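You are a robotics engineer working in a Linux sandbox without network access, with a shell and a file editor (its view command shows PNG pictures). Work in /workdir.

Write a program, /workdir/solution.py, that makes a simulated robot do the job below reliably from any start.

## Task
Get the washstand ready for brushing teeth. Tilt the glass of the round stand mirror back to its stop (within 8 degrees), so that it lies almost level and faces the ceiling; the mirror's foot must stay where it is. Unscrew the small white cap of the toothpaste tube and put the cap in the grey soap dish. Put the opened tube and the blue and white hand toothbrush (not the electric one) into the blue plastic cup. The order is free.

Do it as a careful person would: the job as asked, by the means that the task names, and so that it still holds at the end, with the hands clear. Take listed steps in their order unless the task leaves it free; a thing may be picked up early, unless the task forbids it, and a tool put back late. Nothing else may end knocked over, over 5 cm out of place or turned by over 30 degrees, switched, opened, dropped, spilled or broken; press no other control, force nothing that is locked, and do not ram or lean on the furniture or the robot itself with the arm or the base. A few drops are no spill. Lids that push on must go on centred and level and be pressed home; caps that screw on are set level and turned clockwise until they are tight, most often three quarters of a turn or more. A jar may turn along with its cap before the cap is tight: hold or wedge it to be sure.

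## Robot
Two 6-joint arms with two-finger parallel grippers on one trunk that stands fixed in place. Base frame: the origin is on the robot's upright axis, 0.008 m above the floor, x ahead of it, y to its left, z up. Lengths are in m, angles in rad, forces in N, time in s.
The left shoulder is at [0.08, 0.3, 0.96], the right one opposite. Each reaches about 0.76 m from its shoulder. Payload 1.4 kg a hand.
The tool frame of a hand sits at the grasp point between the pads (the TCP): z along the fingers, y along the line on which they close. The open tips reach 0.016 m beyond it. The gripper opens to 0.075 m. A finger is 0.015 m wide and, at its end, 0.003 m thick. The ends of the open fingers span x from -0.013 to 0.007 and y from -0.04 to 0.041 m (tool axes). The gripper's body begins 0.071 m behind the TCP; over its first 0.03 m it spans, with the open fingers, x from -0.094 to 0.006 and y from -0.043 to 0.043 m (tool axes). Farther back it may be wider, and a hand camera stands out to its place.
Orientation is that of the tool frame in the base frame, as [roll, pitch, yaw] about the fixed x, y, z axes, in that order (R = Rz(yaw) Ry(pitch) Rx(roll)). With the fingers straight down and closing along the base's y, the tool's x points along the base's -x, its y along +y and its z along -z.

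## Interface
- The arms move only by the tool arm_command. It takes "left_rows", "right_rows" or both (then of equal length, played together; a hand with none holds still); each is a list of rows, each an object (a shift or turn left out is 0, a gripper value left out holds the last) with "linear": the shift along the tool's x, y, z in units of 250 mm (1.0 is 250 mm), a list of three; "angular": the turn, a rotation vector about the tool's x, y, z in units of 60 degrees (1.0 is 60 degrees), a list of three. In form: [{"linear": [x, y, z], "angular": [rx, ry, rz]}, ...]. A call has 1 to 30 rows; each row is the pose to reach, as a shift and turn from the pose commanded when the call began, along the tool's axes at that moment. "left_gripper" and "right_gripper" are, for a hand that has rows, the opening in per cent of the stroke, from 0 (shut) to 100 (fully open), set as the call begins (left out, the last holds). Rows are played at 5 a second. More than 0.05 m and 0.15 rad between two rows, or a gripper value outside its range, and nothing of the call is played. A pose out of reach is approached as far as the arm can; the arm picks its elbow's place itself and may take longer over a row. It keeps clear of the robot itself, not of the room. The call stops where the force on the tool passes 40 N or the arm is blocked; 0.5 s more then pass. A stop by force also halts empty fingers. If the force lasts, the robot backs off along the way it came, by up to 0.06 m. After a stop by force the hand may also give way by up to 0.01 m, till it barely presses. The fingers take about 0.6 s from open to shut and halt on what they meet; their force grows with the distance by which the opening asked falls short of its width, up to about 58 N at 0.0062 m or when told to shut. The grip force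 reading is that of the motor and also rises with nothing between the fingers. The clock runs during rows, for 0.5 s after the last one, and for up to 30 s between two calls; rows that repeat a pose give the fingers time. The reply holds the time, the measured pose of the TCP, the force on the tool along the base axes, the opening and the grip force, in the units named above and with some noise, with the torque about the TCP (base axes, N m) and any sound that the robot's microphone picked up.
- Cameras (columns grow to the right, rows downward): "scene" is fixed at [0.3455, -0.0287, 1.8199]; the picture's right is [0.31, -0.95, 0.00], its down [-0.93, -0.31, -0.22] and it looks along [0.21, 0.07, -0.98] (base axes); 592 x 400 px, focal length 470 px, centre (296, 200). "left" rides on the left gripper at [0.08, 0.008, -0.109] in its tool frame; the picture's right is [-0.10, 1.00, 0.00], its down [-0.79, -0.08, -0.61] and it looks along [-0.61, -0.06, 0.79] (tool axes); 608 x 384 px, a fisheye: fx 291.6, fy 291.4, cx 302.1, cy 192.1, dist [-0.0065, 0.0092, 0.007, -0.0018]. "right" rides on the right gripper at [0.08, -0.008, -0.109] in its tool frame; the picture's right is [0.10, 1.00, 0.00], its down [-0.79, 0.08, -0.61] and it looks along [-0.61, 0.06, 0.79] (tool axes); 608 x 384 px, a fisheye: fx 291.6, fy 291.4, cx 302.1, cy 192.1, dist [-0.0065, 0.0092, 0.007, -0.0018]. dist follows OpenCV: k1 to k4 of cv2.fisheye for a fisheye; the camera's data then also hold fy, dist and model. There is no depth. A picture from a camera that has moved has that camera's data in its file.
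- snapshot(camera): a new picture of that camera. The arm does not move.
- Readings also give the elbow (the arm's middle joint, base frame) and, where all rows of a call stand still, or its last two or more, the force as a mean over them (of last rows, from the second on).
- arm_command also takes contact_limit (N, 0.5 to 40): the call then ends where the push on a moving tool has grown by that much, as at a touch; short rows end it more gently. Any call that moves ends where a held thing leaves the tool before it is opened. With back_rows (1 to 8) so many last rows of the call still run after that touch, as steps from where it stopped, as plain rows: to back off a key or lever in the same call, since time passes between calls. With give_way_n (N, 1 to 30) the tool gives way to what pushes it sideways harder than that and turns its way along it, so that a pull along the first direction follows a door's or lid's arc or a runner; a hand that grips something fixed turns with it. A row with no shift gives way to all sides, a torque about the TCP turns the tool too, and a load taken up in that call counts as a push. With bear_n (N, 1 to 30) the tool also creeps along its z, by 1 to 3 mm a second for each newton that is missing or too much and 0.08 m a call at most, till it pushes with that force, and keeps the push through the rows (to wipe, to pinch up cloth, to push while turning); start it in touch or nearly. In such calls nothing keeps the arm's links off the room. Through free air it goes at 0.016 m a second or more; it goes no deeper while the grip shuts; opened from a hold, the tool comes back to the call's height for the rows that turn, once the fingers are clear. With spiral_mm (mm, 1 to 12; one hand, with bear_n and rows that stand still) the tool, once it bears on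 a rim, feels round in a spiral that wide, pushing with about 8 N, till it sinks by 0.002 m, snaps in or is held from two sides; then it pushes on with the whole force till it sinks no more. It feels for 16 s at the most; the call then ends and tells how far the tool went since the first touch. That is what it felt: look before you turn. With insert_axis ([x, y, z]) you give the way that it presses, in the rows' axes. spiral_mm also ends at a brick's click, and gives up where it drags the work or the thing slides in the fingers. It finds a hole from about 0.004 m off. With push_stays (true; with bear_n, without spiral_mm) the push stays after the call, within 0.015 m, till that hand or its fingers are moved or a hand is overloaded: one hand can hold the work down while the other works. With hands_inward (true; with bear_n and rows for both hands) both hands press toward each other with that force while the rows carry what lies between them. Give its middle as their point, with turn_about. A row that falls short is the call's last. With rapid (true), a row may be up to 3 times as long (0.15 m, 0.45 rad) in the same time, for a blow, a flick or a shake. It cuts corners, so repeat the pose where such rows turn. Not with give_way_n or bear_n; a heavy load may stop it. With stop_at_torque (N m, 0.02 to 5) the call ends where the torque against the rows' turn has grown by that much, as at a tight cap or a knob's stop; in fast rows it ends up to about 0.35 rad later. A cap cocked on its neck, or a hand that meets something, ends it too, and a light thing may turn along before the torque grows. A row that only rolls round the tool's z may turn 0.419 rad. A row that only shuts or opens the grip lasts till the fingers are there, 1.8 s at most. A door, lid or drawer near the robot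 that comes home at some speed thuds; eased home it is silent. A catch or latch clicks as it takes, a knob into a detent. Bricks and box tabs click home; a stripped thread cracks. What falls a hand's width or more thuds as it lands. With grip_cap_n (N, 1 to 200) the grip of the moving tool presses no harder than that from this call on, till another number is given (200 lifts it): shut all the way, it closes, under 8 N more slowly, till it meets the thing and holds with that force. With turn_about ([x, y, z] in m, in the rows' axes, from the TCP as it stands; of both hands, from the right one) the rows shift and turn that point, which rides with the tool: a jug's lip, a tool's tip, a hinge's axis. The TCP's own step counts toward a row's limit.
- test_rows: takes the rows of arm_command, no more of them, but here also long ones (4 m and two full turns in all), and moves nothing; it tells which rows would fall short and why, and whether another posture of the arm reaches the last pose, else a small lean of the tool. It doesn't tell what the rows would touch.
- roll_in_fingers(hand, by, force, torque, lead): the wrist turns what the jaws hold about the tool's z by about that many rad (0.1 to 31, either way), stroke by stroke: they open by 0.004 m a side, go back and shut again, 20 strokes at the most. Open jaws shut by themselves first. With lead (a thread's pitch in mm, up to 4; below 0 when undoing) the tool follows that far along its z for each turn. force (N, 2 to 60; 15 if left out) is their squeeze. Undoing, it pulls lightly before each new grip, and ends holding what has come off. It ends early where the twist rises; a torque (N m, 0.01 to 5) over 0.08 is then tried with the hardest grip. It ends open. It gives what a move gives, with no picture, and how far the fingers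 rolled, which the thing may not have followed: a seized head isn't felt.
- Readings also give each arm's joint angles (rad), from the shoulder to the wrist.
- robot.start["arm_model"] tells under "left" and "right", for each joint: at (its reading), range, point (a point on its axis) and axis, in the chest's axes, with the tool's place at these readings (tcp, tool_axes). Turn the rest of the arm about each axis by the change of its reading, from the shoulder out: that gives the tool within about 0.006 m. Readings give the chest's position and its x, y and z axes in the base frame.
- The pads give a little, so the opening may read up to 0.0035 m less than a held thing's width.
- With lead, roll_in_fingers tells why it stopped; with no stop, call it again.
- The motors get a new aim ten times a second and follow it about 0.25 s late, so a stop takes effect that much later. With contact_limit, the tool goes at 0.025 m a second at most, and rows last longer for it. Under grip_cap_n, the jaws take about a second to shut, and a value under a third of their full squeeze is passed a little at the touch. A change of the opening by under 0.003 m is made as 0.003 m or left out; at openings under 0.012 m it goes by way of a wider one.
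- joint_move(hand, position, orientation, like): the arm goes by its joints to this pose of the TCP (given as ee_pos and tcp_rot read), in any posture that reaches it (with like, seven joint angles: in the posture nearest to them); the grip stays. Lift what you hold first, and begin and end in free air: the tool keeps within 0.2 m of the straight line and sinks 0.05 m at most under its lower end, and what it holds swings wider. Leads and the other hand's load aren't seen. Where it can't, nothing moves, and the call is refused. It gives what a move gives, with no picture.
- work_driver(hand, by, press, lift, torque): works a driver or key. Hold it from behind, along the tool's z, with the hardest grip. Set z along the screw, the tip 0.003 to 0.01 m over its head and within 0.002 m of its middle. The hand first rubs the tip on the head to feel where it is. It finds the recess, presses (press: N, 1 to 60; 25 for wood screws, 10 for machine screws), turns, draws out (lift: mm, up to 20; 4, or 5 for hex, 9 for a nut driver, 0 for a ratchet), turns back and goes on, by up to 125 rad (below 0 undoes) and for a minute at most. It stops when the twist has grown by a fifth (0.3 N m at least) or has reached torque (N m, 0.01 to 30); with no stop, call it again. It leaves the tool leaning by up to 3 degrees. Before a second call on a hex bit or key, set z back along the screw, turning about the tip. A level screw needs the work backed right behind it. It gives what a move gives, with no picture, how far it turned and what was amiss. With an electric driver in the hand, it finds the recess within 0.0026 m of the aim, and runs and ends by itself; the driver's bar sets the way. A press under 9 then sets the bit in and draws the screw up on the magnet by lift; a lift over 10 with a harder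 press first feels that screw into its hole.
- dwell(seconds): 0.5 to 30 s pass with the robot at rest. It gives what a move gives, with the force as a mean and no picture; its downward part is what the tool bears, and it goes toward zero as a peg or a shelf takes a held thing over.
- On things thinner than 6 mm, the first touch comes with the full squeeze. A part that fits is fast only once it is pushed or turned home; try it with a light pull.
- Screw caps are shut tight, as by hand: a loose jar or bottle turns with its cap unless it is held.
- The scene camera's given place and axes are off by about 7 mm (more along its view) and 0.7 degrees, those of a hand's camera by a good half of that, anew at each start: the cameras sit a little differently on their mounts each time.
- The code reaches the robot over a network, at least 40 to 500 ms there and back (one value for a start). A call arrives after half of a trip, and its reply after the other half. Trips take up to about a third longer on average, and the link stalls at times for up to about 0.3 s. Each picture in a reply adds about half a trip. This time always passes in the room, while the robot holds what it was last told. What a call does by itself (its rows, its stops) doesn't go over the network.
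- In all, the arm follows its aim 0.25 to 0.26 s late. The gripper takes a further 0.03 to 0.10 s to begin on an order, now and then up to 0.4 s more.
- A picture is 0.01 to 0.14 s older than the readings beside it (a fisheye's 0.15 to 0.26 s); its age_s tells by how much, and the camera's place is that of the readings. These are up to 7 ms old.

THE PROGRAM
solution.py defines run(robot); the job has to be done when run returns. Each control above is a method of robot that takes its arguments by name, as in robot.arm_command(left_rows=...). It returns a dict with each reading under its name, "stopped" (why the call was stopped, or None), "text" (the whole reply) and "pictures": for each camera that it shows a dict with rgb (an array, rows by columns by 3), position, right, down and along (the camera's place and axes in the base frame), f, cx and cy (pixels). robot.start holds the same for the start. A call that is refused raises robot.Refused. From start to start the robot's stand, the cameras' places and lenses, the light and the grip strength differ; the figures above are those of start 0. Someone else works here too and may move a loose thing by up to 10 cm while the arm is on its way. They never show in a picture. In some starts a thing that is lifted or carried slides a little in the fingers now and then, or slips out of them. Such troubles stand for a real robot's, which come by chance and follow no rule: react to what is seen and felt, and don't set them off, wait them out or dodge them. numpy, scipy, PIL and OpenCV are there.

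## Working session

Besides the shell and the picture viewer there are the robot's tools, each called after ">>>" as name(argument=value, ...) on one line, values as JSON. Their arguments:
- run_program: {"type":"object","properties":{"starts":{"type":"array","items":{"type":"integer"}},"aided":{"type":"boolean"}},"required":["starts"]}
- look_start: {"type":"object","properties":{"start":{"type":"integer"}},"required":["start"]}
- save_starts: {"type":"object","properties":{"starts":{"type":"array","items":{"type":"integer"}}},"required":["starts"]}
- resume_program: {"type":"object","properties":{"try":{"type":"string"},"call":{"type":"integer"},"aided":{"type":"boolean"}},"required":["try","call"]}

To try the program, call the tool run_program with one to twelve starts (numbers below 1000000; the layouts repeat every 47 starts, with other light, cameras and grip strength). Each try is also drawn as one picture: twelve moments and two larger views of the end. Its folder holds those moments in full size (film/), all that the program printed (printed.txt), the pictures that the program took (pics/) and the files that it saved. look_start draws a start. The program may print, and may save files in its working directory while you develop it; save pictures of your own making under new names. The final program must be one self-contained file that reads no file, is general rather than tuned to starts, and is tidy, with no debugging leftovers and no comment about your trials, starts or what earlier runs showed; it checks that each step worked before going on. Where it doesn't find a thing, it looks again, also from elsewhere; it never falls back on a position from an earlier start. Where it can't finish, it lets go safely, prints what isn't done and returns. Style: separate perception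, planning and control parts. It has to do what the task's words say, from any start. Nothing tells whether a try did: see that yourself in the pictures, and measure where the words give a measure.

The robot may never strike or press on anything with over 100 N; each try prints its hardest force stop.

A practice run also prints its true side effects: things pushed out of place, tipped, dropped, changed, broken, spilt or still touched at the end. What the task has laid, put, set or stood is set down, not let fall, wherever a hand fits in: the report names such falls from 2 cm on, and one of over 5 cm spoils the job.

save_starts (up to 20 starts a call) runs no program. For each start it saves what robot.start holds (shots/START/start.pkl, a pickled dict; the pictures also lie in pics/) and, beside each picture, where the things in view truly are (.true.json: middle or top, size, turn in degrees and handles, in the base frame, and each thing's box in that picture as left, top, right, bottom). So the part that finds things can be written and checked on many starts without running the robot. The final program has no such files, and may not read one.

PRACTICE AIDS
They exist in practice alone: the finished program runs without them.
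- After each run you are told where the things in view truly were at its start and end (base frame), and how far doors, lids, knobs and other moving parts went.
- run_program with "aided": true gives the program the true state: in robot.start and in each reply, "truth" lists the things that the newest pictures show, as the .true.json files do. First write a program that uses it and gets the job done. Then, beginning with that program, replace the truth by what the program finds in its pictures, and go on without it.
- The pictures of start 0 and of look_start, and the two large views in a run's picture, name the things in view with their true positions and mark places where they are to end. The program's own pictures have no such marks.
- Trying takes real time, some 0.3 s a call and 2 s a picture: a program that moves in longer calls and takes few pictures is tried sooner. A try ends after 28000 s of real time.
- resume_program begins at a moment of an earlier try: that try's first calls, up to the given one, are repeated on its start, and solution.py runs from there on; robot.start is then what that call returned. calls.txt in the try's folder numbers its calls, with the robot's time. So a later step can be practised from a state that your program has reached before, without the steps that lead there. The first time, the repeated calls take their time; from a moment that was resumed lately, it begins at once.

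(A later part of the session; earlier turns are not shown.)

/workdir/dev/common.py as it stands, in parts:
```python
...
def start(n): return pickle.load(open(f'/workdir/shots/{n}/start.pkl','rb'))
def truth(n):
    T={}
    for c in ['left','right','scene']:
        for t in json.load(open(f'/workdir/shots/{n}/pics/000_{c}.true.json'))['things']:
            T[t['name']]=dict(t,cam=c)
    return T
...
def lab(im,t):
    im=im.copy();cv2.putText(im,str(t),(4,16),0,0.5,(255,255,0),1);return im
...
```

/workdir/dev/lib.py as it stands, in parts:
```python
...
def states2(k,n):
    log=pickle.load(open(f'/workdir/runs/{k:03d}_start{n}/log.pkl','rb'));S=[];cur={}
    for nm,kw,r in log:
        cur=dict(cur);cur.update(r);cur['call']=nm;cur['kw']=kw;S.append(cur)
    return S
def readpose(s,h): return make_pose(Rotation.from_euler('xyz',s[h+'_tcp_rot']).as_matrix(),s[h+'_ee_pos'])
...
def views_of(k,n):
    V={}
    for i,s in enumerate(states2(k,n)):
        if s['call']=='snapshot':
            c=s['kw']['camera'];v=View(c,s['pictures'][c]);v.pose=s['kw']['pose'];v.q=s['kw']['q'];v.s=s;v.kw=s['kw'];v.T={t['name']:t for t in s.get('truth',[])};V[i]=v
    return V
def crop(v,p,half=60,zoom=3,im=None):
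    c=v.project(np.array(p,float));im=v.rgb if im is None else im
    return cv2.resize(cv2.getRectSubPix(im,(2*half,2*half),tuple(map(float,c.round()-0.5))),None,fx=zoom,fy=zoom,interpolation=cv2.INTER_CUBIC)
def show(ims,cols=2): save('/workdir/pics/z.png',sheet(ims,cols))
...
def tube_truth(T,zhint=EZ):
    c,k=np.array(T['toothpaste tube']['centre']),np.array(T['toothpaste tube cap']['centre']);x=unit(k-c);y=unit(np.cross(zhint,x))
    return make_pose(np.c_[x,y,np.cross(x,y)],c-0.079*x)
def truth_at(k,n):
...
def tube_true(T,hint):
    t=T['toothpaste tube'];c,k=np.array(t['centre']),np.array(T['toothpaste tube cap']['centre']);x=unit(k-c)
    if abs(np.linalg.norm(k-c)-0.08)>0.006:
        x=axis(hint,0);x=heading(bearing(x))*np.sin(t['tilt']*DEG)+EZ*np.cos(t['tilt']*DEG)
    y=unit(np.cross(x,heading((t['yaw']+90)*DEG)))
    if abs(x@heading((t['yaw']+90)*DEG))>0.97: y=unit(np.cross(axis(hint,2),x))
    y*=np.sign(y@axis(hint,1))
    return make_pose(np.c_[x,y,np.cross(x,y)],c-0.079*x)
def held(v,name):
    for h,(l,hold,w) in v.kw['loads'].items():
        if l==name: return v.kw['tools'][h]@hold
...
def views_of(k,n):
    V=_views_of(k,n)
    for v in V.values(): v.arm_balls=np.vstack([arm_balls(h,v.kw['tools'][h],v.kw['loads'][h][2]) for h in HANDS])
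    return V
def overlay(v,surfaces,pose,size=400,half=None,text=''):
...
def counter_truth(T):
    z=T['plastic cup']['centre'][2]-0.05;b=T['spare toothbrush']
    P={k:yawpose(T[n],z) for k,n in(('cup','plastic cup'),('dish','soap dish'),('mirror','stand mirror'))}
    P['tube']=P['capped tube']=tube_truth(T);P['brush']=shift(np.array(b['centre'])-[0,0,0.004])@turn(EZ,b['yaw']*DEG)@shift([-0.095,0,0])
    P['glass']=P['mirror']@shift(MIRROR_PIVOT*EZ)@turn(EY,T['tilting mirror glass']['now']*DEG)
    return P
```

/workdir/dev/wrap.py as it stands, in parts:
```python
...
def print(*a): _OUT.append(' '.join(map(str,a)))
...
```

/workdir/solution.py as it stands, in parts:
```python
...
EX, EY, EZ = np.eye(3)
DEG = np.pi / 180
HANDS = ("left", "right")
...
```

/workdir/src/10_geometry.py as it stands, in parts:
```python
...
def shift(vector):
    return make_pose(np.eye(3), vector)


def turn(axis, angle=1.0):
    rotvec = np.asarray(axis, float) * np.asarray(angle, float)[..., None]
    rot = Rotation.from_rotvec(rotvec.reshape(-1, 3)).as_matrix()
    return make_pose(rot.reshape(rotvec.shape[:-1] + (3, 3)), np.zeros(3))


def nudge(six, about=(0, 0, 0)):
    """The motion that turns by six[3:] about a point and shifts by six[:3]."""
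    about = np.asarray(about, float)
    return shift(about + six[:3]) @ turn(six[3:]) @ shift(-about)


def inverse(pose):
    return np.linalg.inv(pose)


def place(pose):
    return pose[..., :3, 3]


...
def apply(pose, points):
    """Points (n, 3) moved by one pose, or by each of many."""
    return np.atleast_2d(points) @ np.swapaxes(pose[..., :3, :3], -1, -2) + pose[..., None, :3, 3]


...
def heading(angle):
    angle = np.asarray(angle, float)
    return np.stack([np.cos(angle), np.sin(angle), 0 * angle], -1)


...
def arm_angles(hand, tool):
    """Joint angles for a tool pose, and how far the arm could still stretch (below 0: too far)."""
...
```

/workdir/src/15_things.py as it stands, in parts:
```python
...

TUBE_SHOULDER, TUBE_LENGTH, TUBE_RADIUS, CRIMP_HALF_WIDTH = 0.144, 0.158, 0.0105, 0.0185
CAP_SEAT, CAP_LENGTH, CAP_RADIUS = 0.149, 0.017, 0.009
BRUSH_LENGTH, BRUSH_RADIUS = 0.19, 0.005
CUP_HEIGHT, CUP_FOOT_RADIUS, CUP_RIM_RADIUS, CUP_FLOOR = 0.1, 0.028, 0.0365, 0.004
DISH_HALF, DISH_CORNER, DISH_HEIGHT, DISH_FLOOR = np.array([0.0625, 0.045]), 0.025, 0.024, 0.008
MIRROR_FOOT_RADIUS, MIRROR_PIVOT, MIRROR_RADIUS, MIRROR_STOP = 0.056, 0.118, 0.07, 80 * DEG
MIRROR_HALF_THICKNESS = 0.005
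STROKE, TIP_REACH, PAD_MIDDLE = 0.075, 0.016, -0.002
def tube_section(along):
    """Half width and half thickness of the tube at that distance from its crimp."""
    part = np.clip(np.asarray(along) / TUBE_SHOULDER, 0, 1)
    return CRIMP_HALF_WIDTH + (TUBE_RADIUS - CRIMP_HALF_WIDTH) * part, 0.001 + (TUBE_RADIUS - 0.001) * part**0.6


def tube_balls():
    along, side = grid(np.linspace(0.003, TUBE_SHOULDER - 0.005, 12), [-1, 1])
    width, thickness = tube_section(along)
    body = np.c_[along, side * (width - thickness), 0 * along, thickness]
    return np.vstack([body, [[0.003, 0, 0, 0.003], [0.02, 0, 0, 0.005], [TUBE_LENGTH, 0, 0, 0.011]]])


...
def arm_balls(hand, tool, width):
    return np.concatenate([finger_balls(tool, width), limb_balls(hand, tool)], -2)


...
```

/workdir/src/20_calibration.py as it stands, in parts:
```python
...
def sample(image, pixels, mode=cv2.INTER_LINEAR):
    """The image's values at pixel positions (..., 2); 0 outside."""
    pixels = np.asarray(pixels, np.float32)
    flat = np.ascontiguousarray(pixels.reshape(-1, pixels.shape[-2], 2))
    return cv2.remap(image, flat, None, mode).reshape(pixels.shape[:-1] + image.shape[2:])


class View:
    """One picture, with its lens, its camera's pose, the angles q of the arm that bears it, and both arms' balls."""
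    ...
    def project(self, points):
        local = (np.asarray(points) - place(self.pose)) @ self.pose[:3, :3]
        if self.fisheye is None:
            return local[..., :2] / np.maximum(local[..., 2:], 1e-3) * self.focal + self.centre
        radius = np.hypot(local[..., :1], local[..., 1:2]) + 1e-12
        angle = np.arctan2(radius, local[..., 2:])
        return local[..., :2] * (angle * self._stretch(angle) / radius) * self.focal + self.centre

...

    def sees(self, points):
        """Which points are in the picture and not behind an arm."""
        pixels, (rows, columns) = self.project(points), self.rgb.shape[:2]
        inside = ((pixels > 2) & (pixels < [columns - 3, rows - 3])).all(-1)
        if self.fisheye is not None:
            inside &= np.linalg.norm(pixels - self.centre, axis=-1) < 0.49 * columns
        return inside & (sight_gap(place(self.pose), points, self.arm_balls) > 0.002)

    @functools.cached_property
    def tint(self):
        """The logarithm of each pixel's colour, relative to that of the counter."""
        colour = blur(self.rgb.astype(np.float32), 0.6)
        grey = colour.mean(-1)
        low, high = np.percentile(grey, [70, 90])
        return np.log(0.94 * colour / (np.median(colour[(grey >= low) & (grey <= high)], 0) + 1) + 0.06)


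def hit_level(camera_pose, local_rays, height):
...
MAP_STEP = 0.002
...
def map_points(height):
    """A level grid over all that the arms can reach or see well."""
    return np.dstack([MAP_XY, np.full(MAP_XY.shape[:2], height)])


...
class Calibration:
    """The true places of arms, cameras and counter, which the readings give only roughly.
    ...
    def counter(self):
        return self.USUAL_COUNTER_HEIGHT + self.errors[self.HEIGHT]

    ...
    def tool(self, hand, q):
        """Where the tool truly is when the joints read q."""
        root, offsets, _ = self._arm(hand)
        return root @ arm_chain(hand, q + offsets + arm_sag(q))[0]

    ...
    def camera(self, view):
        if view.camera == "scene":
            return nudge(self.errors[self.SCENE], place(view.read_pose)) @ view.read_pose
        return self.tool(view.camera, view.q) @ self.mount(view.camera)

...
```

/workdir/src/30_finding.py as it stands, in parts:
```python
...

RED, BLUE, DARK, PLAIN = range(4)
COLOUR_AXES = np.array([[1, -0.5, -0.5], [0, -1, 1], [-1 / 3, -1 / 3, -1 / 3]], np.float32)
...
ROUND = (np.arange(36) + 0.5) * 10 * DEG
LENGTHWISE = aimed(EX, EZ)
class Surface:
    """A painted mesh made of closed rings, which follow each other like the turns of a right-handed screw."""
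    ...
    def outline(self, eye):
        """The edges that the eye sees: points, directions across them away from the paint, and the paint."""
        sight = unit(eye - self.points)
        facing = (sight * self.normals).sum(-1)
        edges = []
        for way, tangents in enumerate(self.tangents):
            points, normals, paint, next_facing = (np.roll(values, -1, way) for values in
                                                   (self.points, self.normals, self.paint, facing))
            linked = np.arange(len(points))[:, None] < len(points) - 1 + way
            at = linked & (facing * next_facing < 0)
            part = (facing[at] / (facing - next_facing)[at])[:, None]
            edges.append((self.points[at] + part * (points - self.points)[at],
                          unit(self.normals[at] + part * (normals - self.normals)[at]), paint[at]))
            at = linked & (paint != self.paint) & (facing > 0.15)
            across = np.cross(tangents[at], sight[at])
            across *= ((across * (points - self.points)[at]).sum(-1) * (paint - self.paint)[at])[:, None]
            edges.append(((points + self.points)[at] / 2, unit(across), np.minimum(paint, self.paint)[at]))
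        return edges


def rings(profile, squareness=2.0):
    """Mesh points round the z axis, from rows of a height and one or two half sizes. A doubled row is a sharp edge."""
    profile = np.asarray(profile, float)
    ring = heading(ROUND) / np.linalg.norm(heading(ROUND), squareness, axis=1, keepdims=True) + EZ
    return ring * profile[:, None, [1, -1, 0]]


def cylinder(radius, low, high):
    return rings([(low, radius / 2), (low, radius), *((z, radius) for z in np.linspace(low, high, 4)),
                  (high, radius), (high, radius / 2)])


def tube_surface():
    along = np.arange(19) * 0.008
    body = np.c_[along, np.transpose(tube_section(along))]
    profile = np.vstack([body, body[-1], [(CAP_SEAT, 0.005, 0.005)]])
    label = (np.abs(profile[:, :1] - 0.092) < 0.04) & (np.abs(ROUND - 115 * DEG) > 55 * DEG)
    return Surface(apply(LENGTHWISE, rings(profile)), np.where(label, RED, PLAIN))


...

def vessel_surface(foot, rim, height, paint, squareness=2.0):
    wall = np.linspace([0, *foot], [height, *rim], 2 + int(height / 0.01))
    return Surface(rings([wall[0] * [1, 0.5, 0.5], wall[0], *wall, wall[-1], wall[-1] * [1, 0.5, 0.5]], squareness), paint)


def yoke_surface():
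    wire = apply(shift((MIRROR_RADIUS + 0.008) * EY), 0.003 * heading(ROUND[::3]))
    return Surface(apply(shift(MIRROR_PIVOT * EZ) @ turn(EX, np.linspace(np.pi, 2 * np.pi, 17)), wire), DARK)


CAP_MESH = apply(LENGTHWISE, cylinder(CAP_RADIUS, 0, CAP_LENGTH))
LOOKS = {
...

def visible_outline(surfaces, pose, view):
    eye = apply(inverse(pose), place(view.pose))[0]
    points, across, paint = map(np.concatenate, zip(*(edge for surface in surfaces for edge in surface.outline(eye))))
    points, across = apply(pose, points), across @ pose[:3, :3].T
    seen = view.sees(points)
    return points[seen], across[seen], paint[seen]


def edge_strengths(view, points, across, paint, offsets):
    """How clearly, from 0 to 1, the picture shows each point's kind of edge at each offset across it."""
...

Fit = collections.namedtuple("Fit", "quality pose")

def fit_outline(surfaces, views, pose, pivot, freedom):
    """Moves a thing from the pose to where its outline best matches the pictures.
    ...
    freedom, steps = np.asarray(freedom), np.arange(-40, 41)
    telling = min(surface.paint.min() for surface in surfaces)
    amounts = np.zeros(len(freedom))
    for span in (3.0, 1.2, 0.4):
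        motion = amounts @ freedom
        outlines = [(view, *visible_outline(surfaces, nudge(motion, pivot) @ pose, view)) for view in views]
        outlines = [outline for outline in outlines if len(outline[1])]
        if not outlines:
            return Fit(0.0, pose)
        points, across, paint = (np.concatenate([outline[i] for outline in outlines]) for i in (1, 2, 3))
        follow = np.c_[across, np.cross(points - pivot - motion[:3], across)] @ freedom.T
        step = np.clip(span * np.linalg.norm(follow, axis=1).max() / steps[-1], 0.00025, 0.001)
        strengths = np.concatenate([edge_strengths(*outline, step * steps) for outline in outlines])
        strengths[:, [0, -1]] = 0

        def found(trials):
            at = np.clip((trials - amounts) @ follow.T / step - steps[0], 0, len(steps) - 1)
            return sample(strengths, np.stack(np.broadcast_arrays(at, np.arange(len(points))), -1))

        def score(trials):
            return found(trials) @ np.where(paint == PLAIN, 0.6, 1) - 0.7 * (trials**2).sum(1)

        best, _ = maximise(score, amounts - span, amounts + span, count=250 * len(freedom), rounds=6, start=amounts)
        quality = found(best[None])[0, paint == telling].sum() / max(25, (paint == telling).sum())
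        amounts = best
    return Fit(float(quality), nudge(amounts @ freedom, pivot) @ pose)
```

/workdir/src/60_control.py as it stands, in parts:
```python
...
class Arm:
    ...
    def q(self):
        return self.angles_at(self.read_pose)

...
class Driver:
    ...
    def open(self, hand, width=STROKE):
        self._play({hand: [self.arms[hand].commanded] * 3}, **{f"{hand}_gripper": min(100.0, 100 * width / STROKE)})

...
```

View /workdir/pics/z.png

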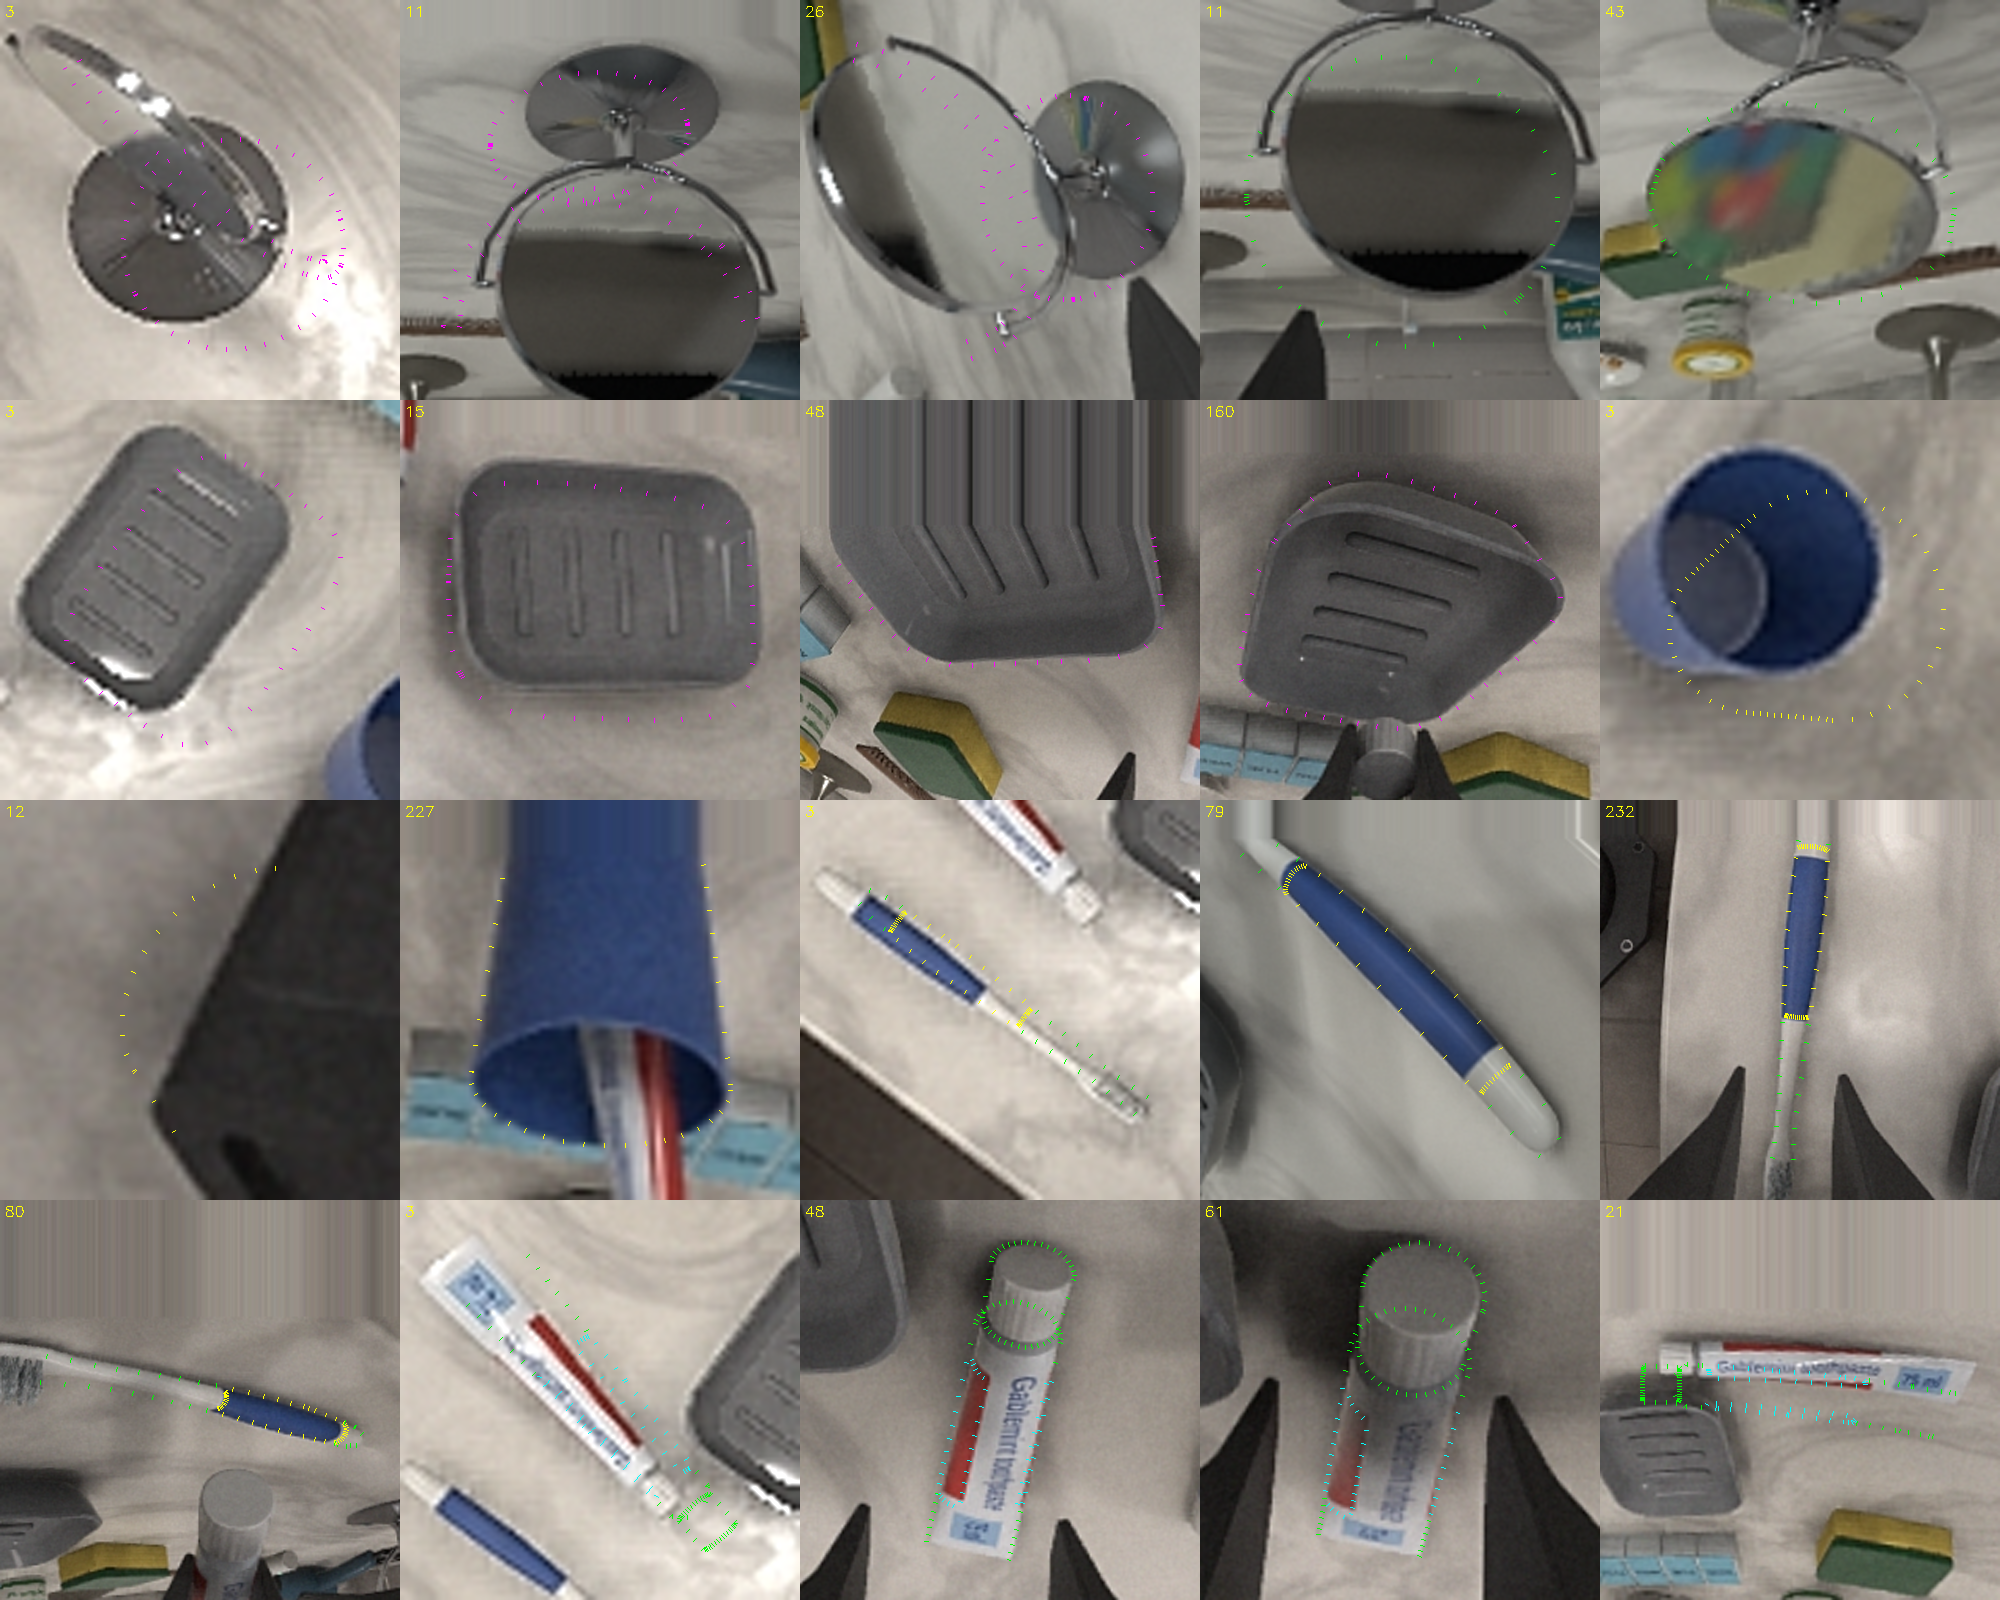

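```bash
cd /workdir/dev; python3 - <<'EOF'
s=open('lib.py').read()
s=s.replace("""    for v in V.values(): v.arm_balls=np.vstack([arm_balls(h,v.kw['tools'][h],v.kw['loads'][h][2]) for h in HANDS])
    return V""","""    s=states2(k,n)[0];cal=Calibration({h:readpose(s,h) for h in HANDS},{c:View(c,p) for c,p in s['pictures'].items()});cal.errors=V[max(V)].kw['errors']
    for i,v in V.items():
        v.cal=cal;v.index=i
        if not np.array_equal(v.kw['errors'],cal.errors):
            v.pose=cal.camera(v);v.kw['tools']={h:cal.tool(h,arm_angles(h,readpose(v.s,h))[0]) for h in HANDS}
        v.arm_balls=np.vstack([arm_balls(h,v.kw['tools'][h],v.kw['loads'][h][2]) for h in HANDS])
    return V""")
open('lib.py','w').write(s)
EOF
cat > shapefit.py <<'EOF'
from lib import *
from scipy.optimize import minimize
import sys
D={k:[] for k in ['tube','brush','cup','dish','mirror','glass']}
for k,n in((7,4),(7,0),(7,3),(6,1)):
    V=views_of(k,n);A=truth_at(k,n);T0=A[min(A)]
    for i,v in V.items():
        if v.camera=='scene' and i>30 or i>200: continue
        P=counter_truth(A[i]);H=held(v,'tube')
        if H is not None: P['tube']=tube_true(A[i],H)
        elif A[i]['toothpaste tube']['centre']!=T0['toothpaste tube']['centre']: del P['tube']
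        if A[i]['spare toothbrush']['centre']!=T0['spare toothbrush']['centre']: del P['brush']
        for name in D:
            if name in P and (name!='glass' or i<30 or i>42) and len(visible_outline(LOOKS[name],P[name],v)[0])>25 and np.linalg.norm(place(v.pose)-place(P[name]))<(0.3 if name in('tube','brush') else 0.5):
                rel=inverse(P[name])@v.pose
                if all(np.abs(rel-r).max()>0.02 for _,_,r in D[name]): D[name].append([v,P[name],rel])
def tube(p):
    # per-part parameters in mm: widths(4) thickness(4) label start/end, angles
    a0,a1=p[8]/1000,p[9]/1000;d=(a1-a0)/10;along=np.r_[np.linspace(0,a0-d/2,7),a0+d/2+d*np.arange(11),0.144]
    w=np.interp(along,[0,0.05,0.1,0.144],p[:4]/1000);t=np.interp(along,[0,0.05,0.1,0.144],p[4:8]/1000)
    lo,hi=p[10]*5*DEG,p[11]*5*DEG;ang=np.r_[lo+(np.arange(11)+.5)*(hi-lo)/11,hi+(np.arange(25)+.5)*(lo+2*np.pi-hi)/25]
    pts=(heading(ang)+EZ)*np.c_[w,t,along][:,None]
    return [Surface(apply(LENGTHWISE,pts),np.where(((along>a0)&(along<a1))[:,None]&(ang>hi),RED,PLAIN))]
def brush(p):
    a0,a1=p[10]/1000,p[11]/1000;d=(a1-a0)/18;along=a0+d/2+d*np.arange(-5,36)
    w=np.interp(along,[0,0.02,0.045,0.092,0.15],p[:5]/1000);t=np.interp(along,[0,0.02,0.045,0.092,0.15],p[5:10]/1000)
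    return [Surface(apply(LENGTHWISE,rings(np.c_[along,w,t])[:,1::3])+np.interp(along,[0,.092,.15],p[12:]/1000)[:,None,None]*EZ,np.where(((along>a0)&(along<a1))[:,None],BLUE,PLAIN))]
def yoke(r,h):
    wire = apply(shift(r * EY), 0.003 * heading(ROUND[::3]))
    return Surface(apply(shift(h * EZ) @ turn(EX, np.linspace(np.pi, 2 * np.pi, 17)), wire), DARK)
F={'tube':(tube,[18.5,15,12,10.5,1,5,8.5,10.5,52,132,12,34]),'brush':(brush,[3.5,6,6.8,5,3,3,5,5.5,4,2.5,22,92,0,0,0]),
 'cup':(lambda p:[vessel_surface([p[0]/1e3]*2,[p[1]/1e3]*2,0.1,BLUE)],[28,36.5]),
 'dish':(lambda p:[vessel_surface(p[:2]/1e3,p[2:4]/1e3,0.024,DARK,p[4])],[54,37,62,44,5]),
 'mirror':(lambda p:[Surface(cylinder(p[0]/1e3,0,p[1]/1e3),DARK),yoke(p[2]/1e3,p[3]/1e3)],[56,2,77,118]),
 'glass':(lambda p:[Surface(apply(LENGTHWISE,cylinder(p[0]/1e3,p[1]/1e3,p[2]/1e3)),PLAIN)],[67,-4,4])}
off=np.arange(-12,13)*0.0005
for name in sys.argv[1:]:
    f,p=F[name];p=np.array(p,float);d=D[name][::max(1,len(D[name])//20)]
    def sc(p):
        S=f(p);r=[]
        for v,P,_ in d:
            o=visible_outline(S,P,v)
            if len(o[0]): r.append(edge_strengths(v,*o,off)[:,12].mean())
        return -np.mean(r)
    for it in range(3):
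        if it and name in('tube','brush'):
            for e in d: e[1]=fit_outline(f(p),[e[0]],e[0].pose@inverse(e[2]),apply(e[1],[0.09,0,0])[0],np.diag([0.0004]*3+[0.004]*3)).pose
        for j in range(len(p)):
            c=p[j]+np.arange(-2,3)*[0.8,0.5,0.3][it];r=[]
            for x in c: q=p.copy();q[j]=x;r.append(sc(q))
            p[j]=c[np.argmin(r)]
        print(name,len(d),p.round(1),round(sc(p),3),flush=True)
EOF
(timeout 550 python3 shapefit.py tube cup glass > /tmp/a.txt 2>&1 &) ; timeout 550 python3 shapefit.py brush dish mirror; sleep 5; cat /tmp/a.txt
```

```text
brush 22 [ 5.1  6.8  8.4  5.8  3.8  4.6  4.2  5.5  3.2  0.9 23.6 93.6  0.8  0.8 -0.8] -0.441
brush 22 [ 6.1  6.8  7.9  5.8  3.3  5.1  3.2  5.5  3.2  0.9 24.6 93.6  0.8  0.8 -1.8] -0.543
brush 22 [ 6.7  7.1  7.9  5.5  3.   4.8  3.2  5.8  3.8  1.2 25.2 93.9  0.5  0.8 -2.1] -0.56
dish 22 [55.6 38.6 60.4 43.2  5. ] -0.431
dish 22 [56.6 39.6 59.9 43.2  5.5] -0.448
dish 22 [57.2 40.2 59.3 42.9  5.5] -0.459
mirror 22 [ 55.2   3.6  76.2 118. ] -0.419
mirror 22 [ 55.2   3.6  76.2 118. ] -0.419
mirror 22 [ 55.2   3.6  76.5 118. ] -0.419
tube 28 [ 18.5  14.2  11.2   8.9  -0.6   3.4   6.9   9.7  52.8 132.8  12.   34. ] -0.412
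tube 28 [ 18.5  14.7  11.7   8.9   0.4   2.4   6.4   9.2  52.8 132.8  12.   34.5] -0.466
tube 28 [ 18.5  15.   11.7   8.9   1.    3.    6.4   9.2  52.8 132.8  12.   34.8] -0.478
cup 28 [27.2 35.7] -0.575
cup 28 [27.2 35.7] -0.575
cup 28 [27.2 35.4] -0.576
glass 30 [68.6 -4.   2.4] -0.523
glass 30 [68.6 -4.   2.4] -0.523
glass 30 [68.6 -4.   2.4] -0.523
```

```bash
cd /workdir; python3 - <<'EOF'
p='src/15_things.py';s=open(p).read()
s=s.replace("0.144, 0.158, 0.0105, 0.0185","0.144, 0.158, 0.0093, 0.0183").replace("0.001 + (TUBE_RADIUS - 0.001) * part**0.6","0.0005 + (TUBE_RADIUS - 0.0005) * part")
s=s.replace("0.1, 0.028, 0.0365, 0.004","0.1, 0.0273, 0.0357, 0.004").replace("0.056, 0.118, 0.07, 80 * DEG","0.0555, 0.118, 0.0687, 80 * DEG")
s=s.replace("MIRROR_HALF_THICKNESS = 0.005","MIRROR_HALF_THICKNESS = 0.0035")
s=s.replace("""    body = np.c_[along, side * (width - thickness), 0 * along, thickness]
    return np.vstack([body, [[0.003, 0, 0, 0.003], [0.02, 0, 0, 0.005], [TUBE_LENGTH, 0, 0, 0.011]]])""","""    body = np.c_[along, side * (width - thickness), 0 * along, thickness + 0.001]
    return np.vstack([body, [TUBE_LENGTH, 0, 0, 0.011]])""").replace("TUBE_SHOULDER - 0.005, 12), [-1, 1])","TUBE_SHOULDER - 0.005, 12), [0, -1, 1])")
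open(p,'w').write(s)
p='src/30_finding.py';s=open(p).read()
a=s.index('def tube_surface');b=s.index('def vessel_surface')
s=s[:a]+'''def tube_surface(capped):
    along = TUBE_SHOULDER - 0.001 - 0.004 * np.r_[35, 31, 27, 23:-1:-1]
    top = CAP_SEAT + CAP_LENGTH
    cap = [(z, CAP_RADIUS) for z in (CAP_SEAT, top - 0.011, top - 0.006, top - 0.0004, top - 0.0004)]
    cap += [(top, CAP_RADIUS - 0.0004), (top, CAP_RADIUS - 0.0004), (top, CAP_RADIUS / 2)]
    nozzle = [(CAP_SEAT, 0.005), (TUBE_LENGTH, 0.004)]
    profile = np.vstack([np.c_[along, np.transpose(tube_section(along))], np.array(cap if capped else nozzle)[:, [0, 1, 1]]])
    label = (np.abs(profile[:, :1] - 0.093) < 0.04) & (np.abs(ROUND - 115 * DEG) > 55 * DEG)
    return Surface(apply(LENGTHWISE, rings(profile)), np.where(label, RED, np.where(profile[:, :1] < top, PLAIN, FACE)))


def brush_surface():
    along = 0.0035 + 0.00385 * np.r_[0:25, 25:42:2]
    width = np.interp(along, [0, 0.02, 0.045, 0.092, 0.15], [0.004, 0.0068, 0.0076, 0.0055, 0.003])
    grip = np.abs(along[:, None] - 0.0593) < 0.0346
    return Surface(apply(LENGTHWISE, rings(np.c_[along, width, 0.68 * width])[:, 1::3]), np.where(grip, BLUE, PLAIN))


'''+s[b:]
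a=s.index('CAP_MESH');b=s.index('def visible_outline')
s=s[:a]+'''SURFACES = {
    "tube": [tube_surface(capped=True)],
    "open tube": [tube_surface(capped=False)],
    "cap": [Surface(apply(LENGTHWISE, cylinder(CAP_RADIUS, 0, CAP_LENGTH)), PLAIN)],
    "brush": [brush_surface()],
    "cup": [vessel_surface([CUP_FOOT_RADIUS] * 2, [CUP_RIM_RADIUS] * 2, CUP_HEIGHT, BLUE)],
    "dish": [vessel_surface(DISH_HALF - 0.0055, DISH_HALF - 0.0025, DISH_HEIGHT, DARK, squareness=5.5)],
    "mirror": [Surface(cylinder(MIRROR_FOOT_RADIUS, 0, 0.0035), DARK), yoke_surface()],
    "glass": [Surface(apply(LENGTHWISE, cylinder(MIRROR_RADIUS, -MIRROR_HALF_THICKNESS, MIRROR_HALF_THICKNESS)), PLAIN)],
}


'''+s[b:]
s=s.replace("RED, BLUE, DARK, PLAIN = range(4)","RED, BLUE, DARK, PLAIN, FACE = range(5)").replace("(normals - self.normals)[at]), paint[at]))","(normals - self.normals)[at]), np.minimum(paint[at], PLAIN)))")
s+='''def paint_map(view, paint):
    """How much, from 0 to 1, each pixel looks like that paint."""
    red, blue, dark = np.moveaxis(view.tint @ COLOUR_AXES.T, -1, 0)
    if paint == DARK:
        return np.clip(dark / 0.3 - 0.6, 0, 1) * np.clip(2 - np.ptp(view.tint, axis=-1) / 0.2, 0, 1)
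    if paint == RED:
        return np.clip((red - np.abs(blue)) / 0.4 - 0.3, 0, 1)
    return np.clip(blue / 0.2 - 1, 0, 1)


def likely_patches(view, image, height, size, count):
    """Poses at that height where a patch of that length and width stands out most in the image."""
    points = map_points(height)
    level = sample(image, view.project(points))
    half = int((max(size) * 0.65 + 0.012) / MAP_STEP)
    offsets = MAP_STEP * np.moveaxis(np.mgrid[-half:half + 1, -half:half + 1], 0, -1)
    yaws = np.arange(0, np.pi, np.pi if size[0] == size[1] else 10 * DEG)
    responses = []
    for yaw in yaws:
        outside = (np.abs(offsets @ turn(EZ, yaw)[:2, :2]) - np.divide(size, 2)).max(-1)
        patch, halo = outside <= 0, (outside > 0.003) & (outside < 0.018)
        responses.append(cv2.filter2D(level, -1, patch / patch.sum() - halo / halo.sum()))
    best, best_yaw = np.max(responses, 0), yaws[np.argmax(responses, 0)]
    poses = []
    while len(poses) < count and best.max() > 0.08:
        cell = np.unravel_index(best.argmax(), best.shape)
        poses.append(shift(points[cell]) @ turn(EZ, best_yaw[cell]))
        best[np.linalg.norm(points - points[cell], axis=-1) < max(size)] = 0
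    return poses


Patch = collections.namedtuple("Patch", "paint size height poses")
ENDS = (np.eye(4), turn(EZ, np.pi))
PATCHES = {
    "tube": Patch(RED, (0.08, 0.012), 0.0065, [end @ turn(EY, -3.7 * DEG) @ turn(EX, roll) @ shift(-0.093 * EX)
                                               for end in ENDS for roll in (0, np.pi)]),
    "brush": Patch(BLUE, (0.07, 0.012), 0.005, [end @ shift(-0.059 * EX) for end in ENDS]),
    "cup": Patch(BLUE, (0.065, 0.065), 0.055, [shift(-0.055 * EZ)]),
    "dish": Patch(DARK, (0.118, 0.084), 0.015, [shift(-0.015 * EZ)]),
    "mirror": Patch(DARK, (0.098, 0.098), 0.0, [turn(EZ, yaw) for yaw in (-0.3, 0, 0.3)]),
}


def on_counter(shift_size, turn_size):
    """The freedom of a thing that rests on the counter."""
    return np.diag([shift_size, shift_size, 0.001, 0, 0, turn_size])[[0, 1, 2, 5]]


def search_counter(name, surfaces, views, counter):
    """The best fit of a thing anywhere on the counter; the first view is searched for its paint."""
    patch = PATCHES[name]
    spots = likely_patches(views[0], paint_map(views[0], patch.paint), counter + patch.height, patch.size, 3)
    fits = [fit_outline(surfaces, views, spot @ pose, place(spot), on_counter(0.006, 0.07))
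            for spot in spots for pose in patch.poses]
    return fits


'''
s=s.replace('''Fit = collections.namedtuple("Fit", "quality pose")''','''Fit = collections.namedtuple("Fit", "quality overall pose")''').replace("return Fit(0.0, pose)","return Fit(0.0, 0.0, pose)")
s=s.replace('''        quality = found(best[None])[0, paint == telling].sum() / max(25, (paint == telling).sum())
        amounts = best
    return Fit(float(quality), nudge(amounts @ freedom, pivot) @ pose)''','''        strength, amounts = found(best[None])[0], best
    shares = [float(part.sum()) / max(30, len(part)) for part in (strength[paint == telling], strength)]
    return Fit(*shares, nudge(amounts @ freedom, pivot) @ pose)''')
open(p,'w').write(s)
EOF
cd dev; cat > tfind.py <<'EOF'
from lib import *
import sys,time
cv2.setNumThreads(1)
for n in range(*map(int,sys.argv[1:])):
    s=start(n);V=[View(c,s['pictures'][c]) for c in ('scene',)];P=counter_truth(truth(n));z=P['cup'][2,3]
    for v in V: v.arm_balls=np.vstack([arm_balls(h,readpose(s,h),0.075) for h in HANDS])
    out=[]
    for name in PATCHES:
        t=time.time();F=search_counter(name,SURFACES[name],V,z)
        ok=[f for f in F if np.linalg.norm(place(f.pose)-place(P[name]))<0.05 and f.pose[2,2]>0];bad=[f for f in F if not any(f is g for g in ok)]
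        m=lambda L:'%2d/%2d'%tuple(100*np.array(max([(f.quality+f.overall,f.quality,f.overall) for f in L]+[(0,0,0)])[1:]))
        out.append(f'{name[0]} {m(ok)} {m(bad)}')
    print(n,' | '.join(out),'%.1f'%(time.time()-t),flush=True)
EOF
export OMP_NUM_THREADS=1 OPENBLAS_NUM_THREADS=1; (python3 tfind.py 0 12 > /tmp/a.txt 2>&1 &); time python3 tfind.py 12 24; sleep 3; cat /tmp/a.txt
```

```text
12 t 41/47 43/41 | b 71/63 66/52 | c 26/26 13/13 | d 49/49 37/37 | m 56/56 29/29 0.3
13 t 34/40 30/45 | b 71/62 67/54 | c 39/39 20/20 | d 49/49 40/40 | m 55/55 30/30 0.2
14 t 38/43 33/27 | b 65/55 63/51 | c 67/67 16/16 | d 57/57 36/36 | m 40/40 23/23 0.2
15 t 42/39 37/32 | b 63/56 62/50 | c 66/66 21/21 | d 74/74 41/41 | m 60/60 26/26 0.2
16 t 37/37 34/29 | b 64/57 61/51 | c 66/66 15/15 | d 57/57 34/34 | m 52/52 32/32 0.2
17 t 38/44 23/38 | b 66/61 64/51 | c 67/67 17/17 | d  0/ 0 45/45 | m 50/50 28/28 0.2
18 t 42/47 49/47 | b 73/62 69/53 | c 72/72 13/13 | d 52/52 45/45 | m  0/ 0 36/36 0.2
19 t 39/36 36/31 | b 66/57 63/50 | c 65/65 17/17 | d 71/71 30/30 | m 60/60 36/36 0.2
20 t 44/44 33/38 | b 71/61 66/54 | c 67/67 14/14 | d 69/69 27/27 | m 54/54 24/24 0.2
21 t 33/39 36/30 | b 68/58 64/52 | c 65/65 18/18 | d 73/73 39/39 | m  0/ 0 31/31 0.2
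22 t 41/47 42/36 | b 70/59 67/51 | c 70/70 25/25 | d 58/58 33/33 | m 52/52 30/30 0.2
23 t 29/37 41/33 | b 66/56 64/51 | c 67/67 20/20 | d 63/63 50/50 | m  0/ 0 35/35 0.2
0 t 40/41 36/31 | b 67/57 64/50 | c 67/67 29/29 | d 72/72 38/38 | m 56/56 21/21 0.2
1 t  0/ 0 33/43 | b 69/60 66/53 | c 55/55 18/18 | d 55/55 38/38 | m 51/51 32/32 0.2
2 t  0/ 0  0/ 0 | b 67/57 65/50 | c 65/65 13/13 | d 73/73 52/52 | m 54/54 26/26 0.2
3 t 44/44 39/34 | b 71/62 67/54 | c 68/68 24/24 | d 70/70 42/42 | m 54/54 23/23 0.2
4 t 45/46 40/35 | b 72/63 67/54 | c 69/69 18/18 | d 71/71 39/39 | m 59/59 23/23 0.2
5 t 34/43 36/27 | b 67/59 65/50 | c 50/50 13/13 | d 47/47 37/37 | m 54/54 30/30 0.2
6 t 33/34 33/30 | b 65/56 63/50 | c 68/68 21/21 | d 59/59 34/34 | m 43/43 26/26 0.2
7 t 35/35 42/50 | b 61/54 59/48 | c 61/61 17/17 | d 53/53 39/39 | m 47/47 28/28 0.2
8 t 35/43 39/35 | b 71/60 69/52 | c 38/38 16/16 | d 52/52 41/41 | m 53/53 32/32 0.2
9 t 45/44 34/38 | b 72/62 67/56 | c 67/67 15/15 | d 69/69 34/34 | m 58/58 22/22 0.2
10 t 32/45 37/30 | b 67/58 63/50 | c 68/68 17/17 | d 59/59 51/51 | m 43/43 24/24 0.2
11 t 39/48 41/36 | b 71/63 68/56 | c 41/41 22/22 | d 48/48 48/48 | m 53/53 30/30 0.2
real	0m18.435s
user	0m17.693s
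sys	0m0.381s
```

```bash
cd /workdir/dev; python3 -c "
from lib import *
ims=[]
for n,name in [(2,'tube'),(1,'tube'),(7,'tube'),(12,'tube'),(18,'tube'),(23,'tube'),(8,'tube'),(4,'tube'),(17,'dish'),(11,'dish'),(18,'mirror'),(21,'mirror'),(23,'mirror'),(12,'cup'),(2,'dish')]:
    s=start(n);v=View('scene',s['pictures']['scene']);P=counter_truth(truth(n));z=P['cup'][2,3]
    v.arm_balls=np.vstack([arm_balls(h,readpose(s,h),0.075) for h in HANDS])
    F=search_counter(name,SURFACES[name],[v],z)
    ok=[f for f in F if np.linalg.norm(place(f.pose)-place(P[name]))<0.05 and f.pose[2,2]>0]
    if ok: ims.append(overlay(v,SURFACES[name],ok[0].pose,text=n))
    else: ims.append(lab(crop(v,apply(P[name],[0.08*(name=='tube'),0,0])[0],50,4),n))
show(ims,5)
"
```

```text
(no output)
```

View /workdir/pics/z.png

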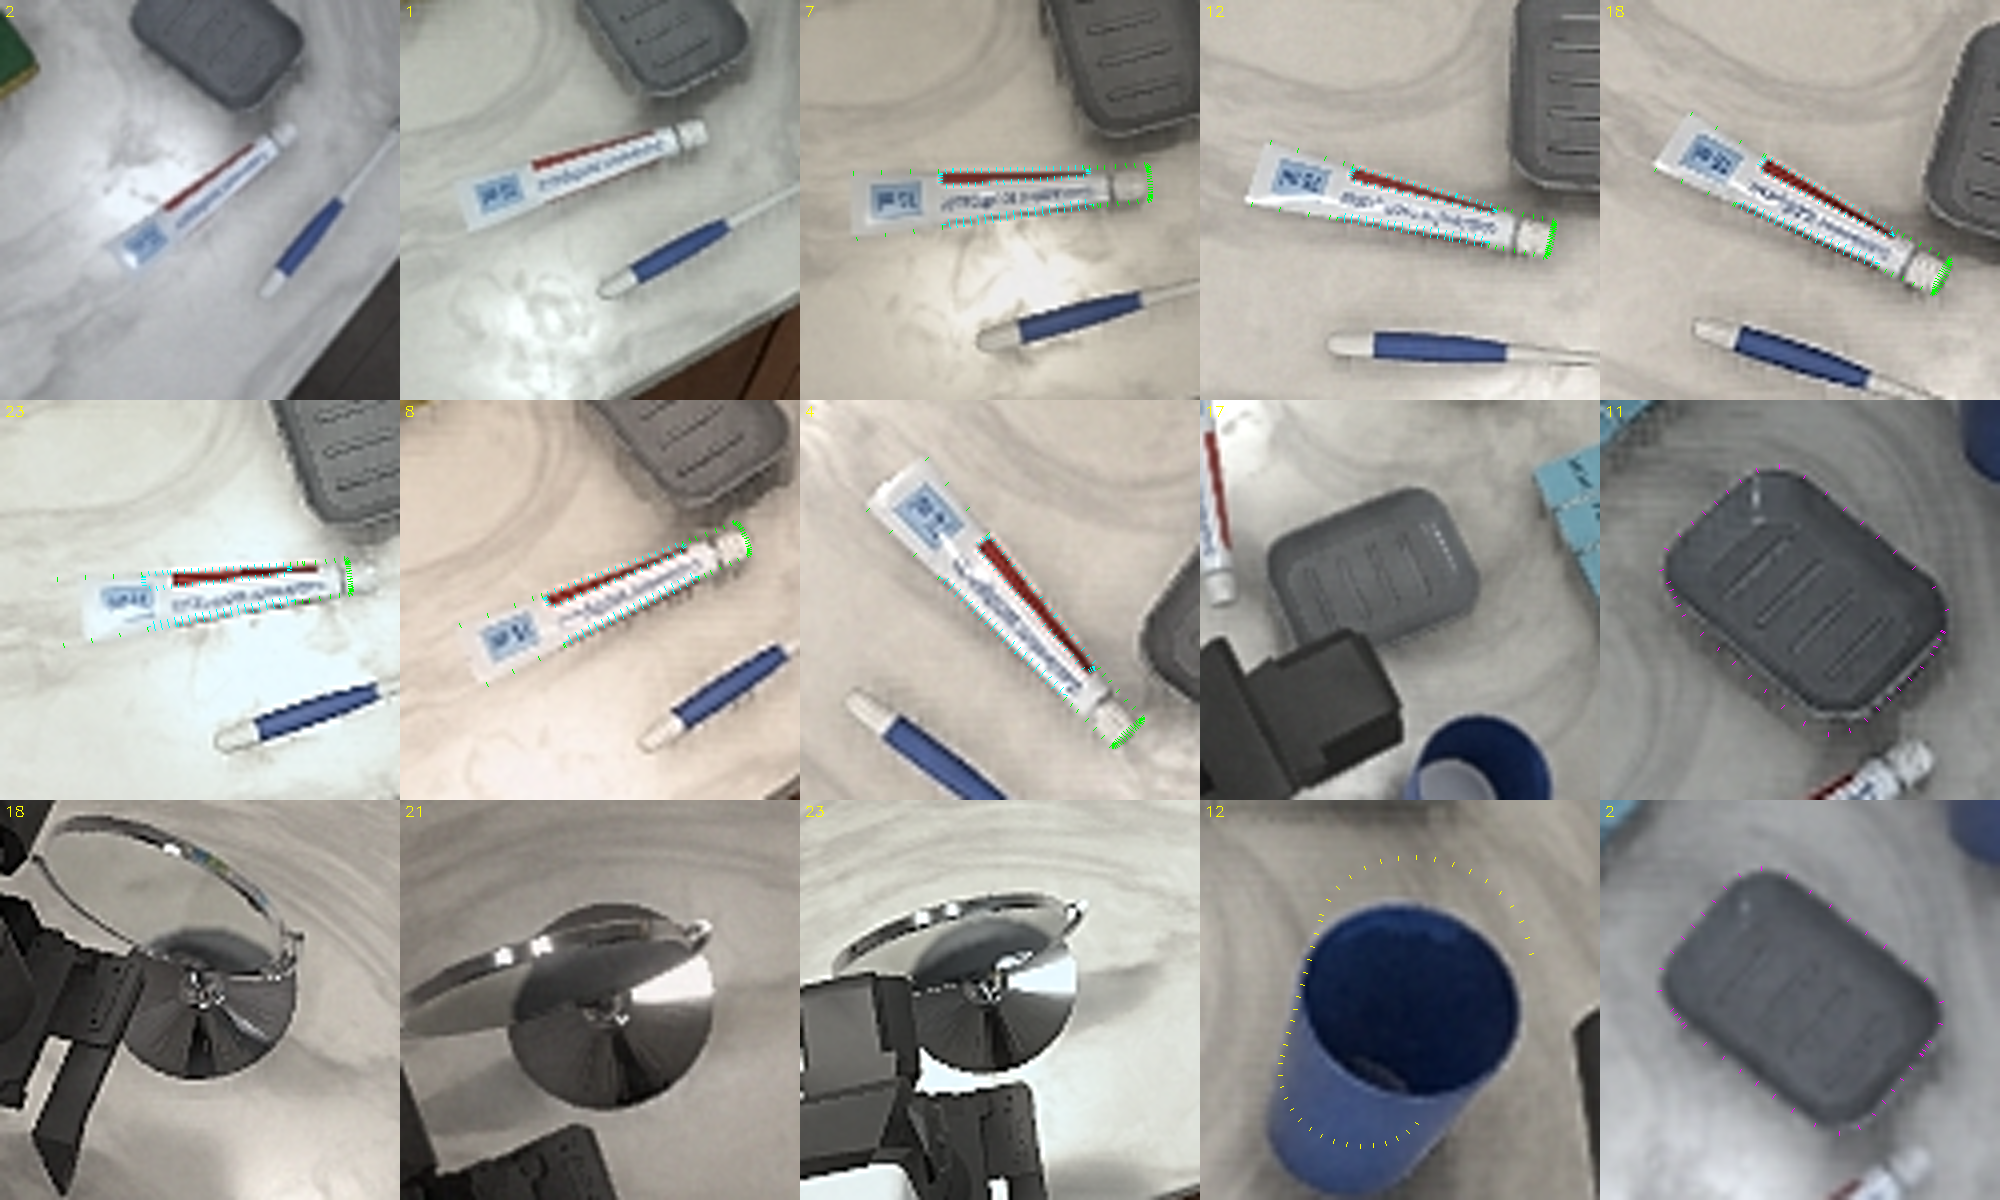

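```bash
cd /workdir; python3 - <<'EOF'
p='src/20_calibration.py';s=open(p).read()
a=s.index('    def sees(self, points):');b=s.index('    @functools.cached_property')
s=s[:a]+'''    def sees(self, points):
        """Which points are in the picture and not behind an arm."""
        return sample(self.open_pixels, self.project(points), cv2.INTER_NEAREST) > 0

    @functools.cached_property
    def open_pixels(self):
        """Mask of the pixels that show neither an arm nor the rim of the lens."""
        mask = np.full(self.rgb.shape[:2], self.fisheye is None, np.uint8)
        cv2.circle(mask, np.rint(self.centre).astype(int).tolist(), mask.shape[1] // 2, 1, -1)
        local = apply(inverse(self.pose), self.arm_balls[:, :3])
        sizes = self.focal[0] * (self.arm_balls[:, 3] + 0.001) / np.linalg.norm(local, axis=1)
        ahead = local[:, 2] > self.arm_balls[:, 3]
        for centre, size in zip(np.rint(self.project(self.arm_balls[ahead, :3])).astype(int), sizes[ahead]):
            cv2.circle(mask, centre.tolist(), round(size), 0, -1)
        return cv2.erode(mask, np.ones((5, 5)), borderValue=0)

'''+s[b:]
open(p,'w').write(s)
EOF
cd dev; python3 -c "
from lib import *
V=views_of(7,4)
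show([lab((V[i].rgb*(0.6+0.4*V[i].open_pixels[...,None])+(1-V[i].open_pixels[...,None])*np.array([60,0,0])).astype(np.uint8),(i,V[i].camera)) for i in [12,49,61,79,103,104,161,209,211,253,254,255]],3)
"
```

```text
(no output)
```

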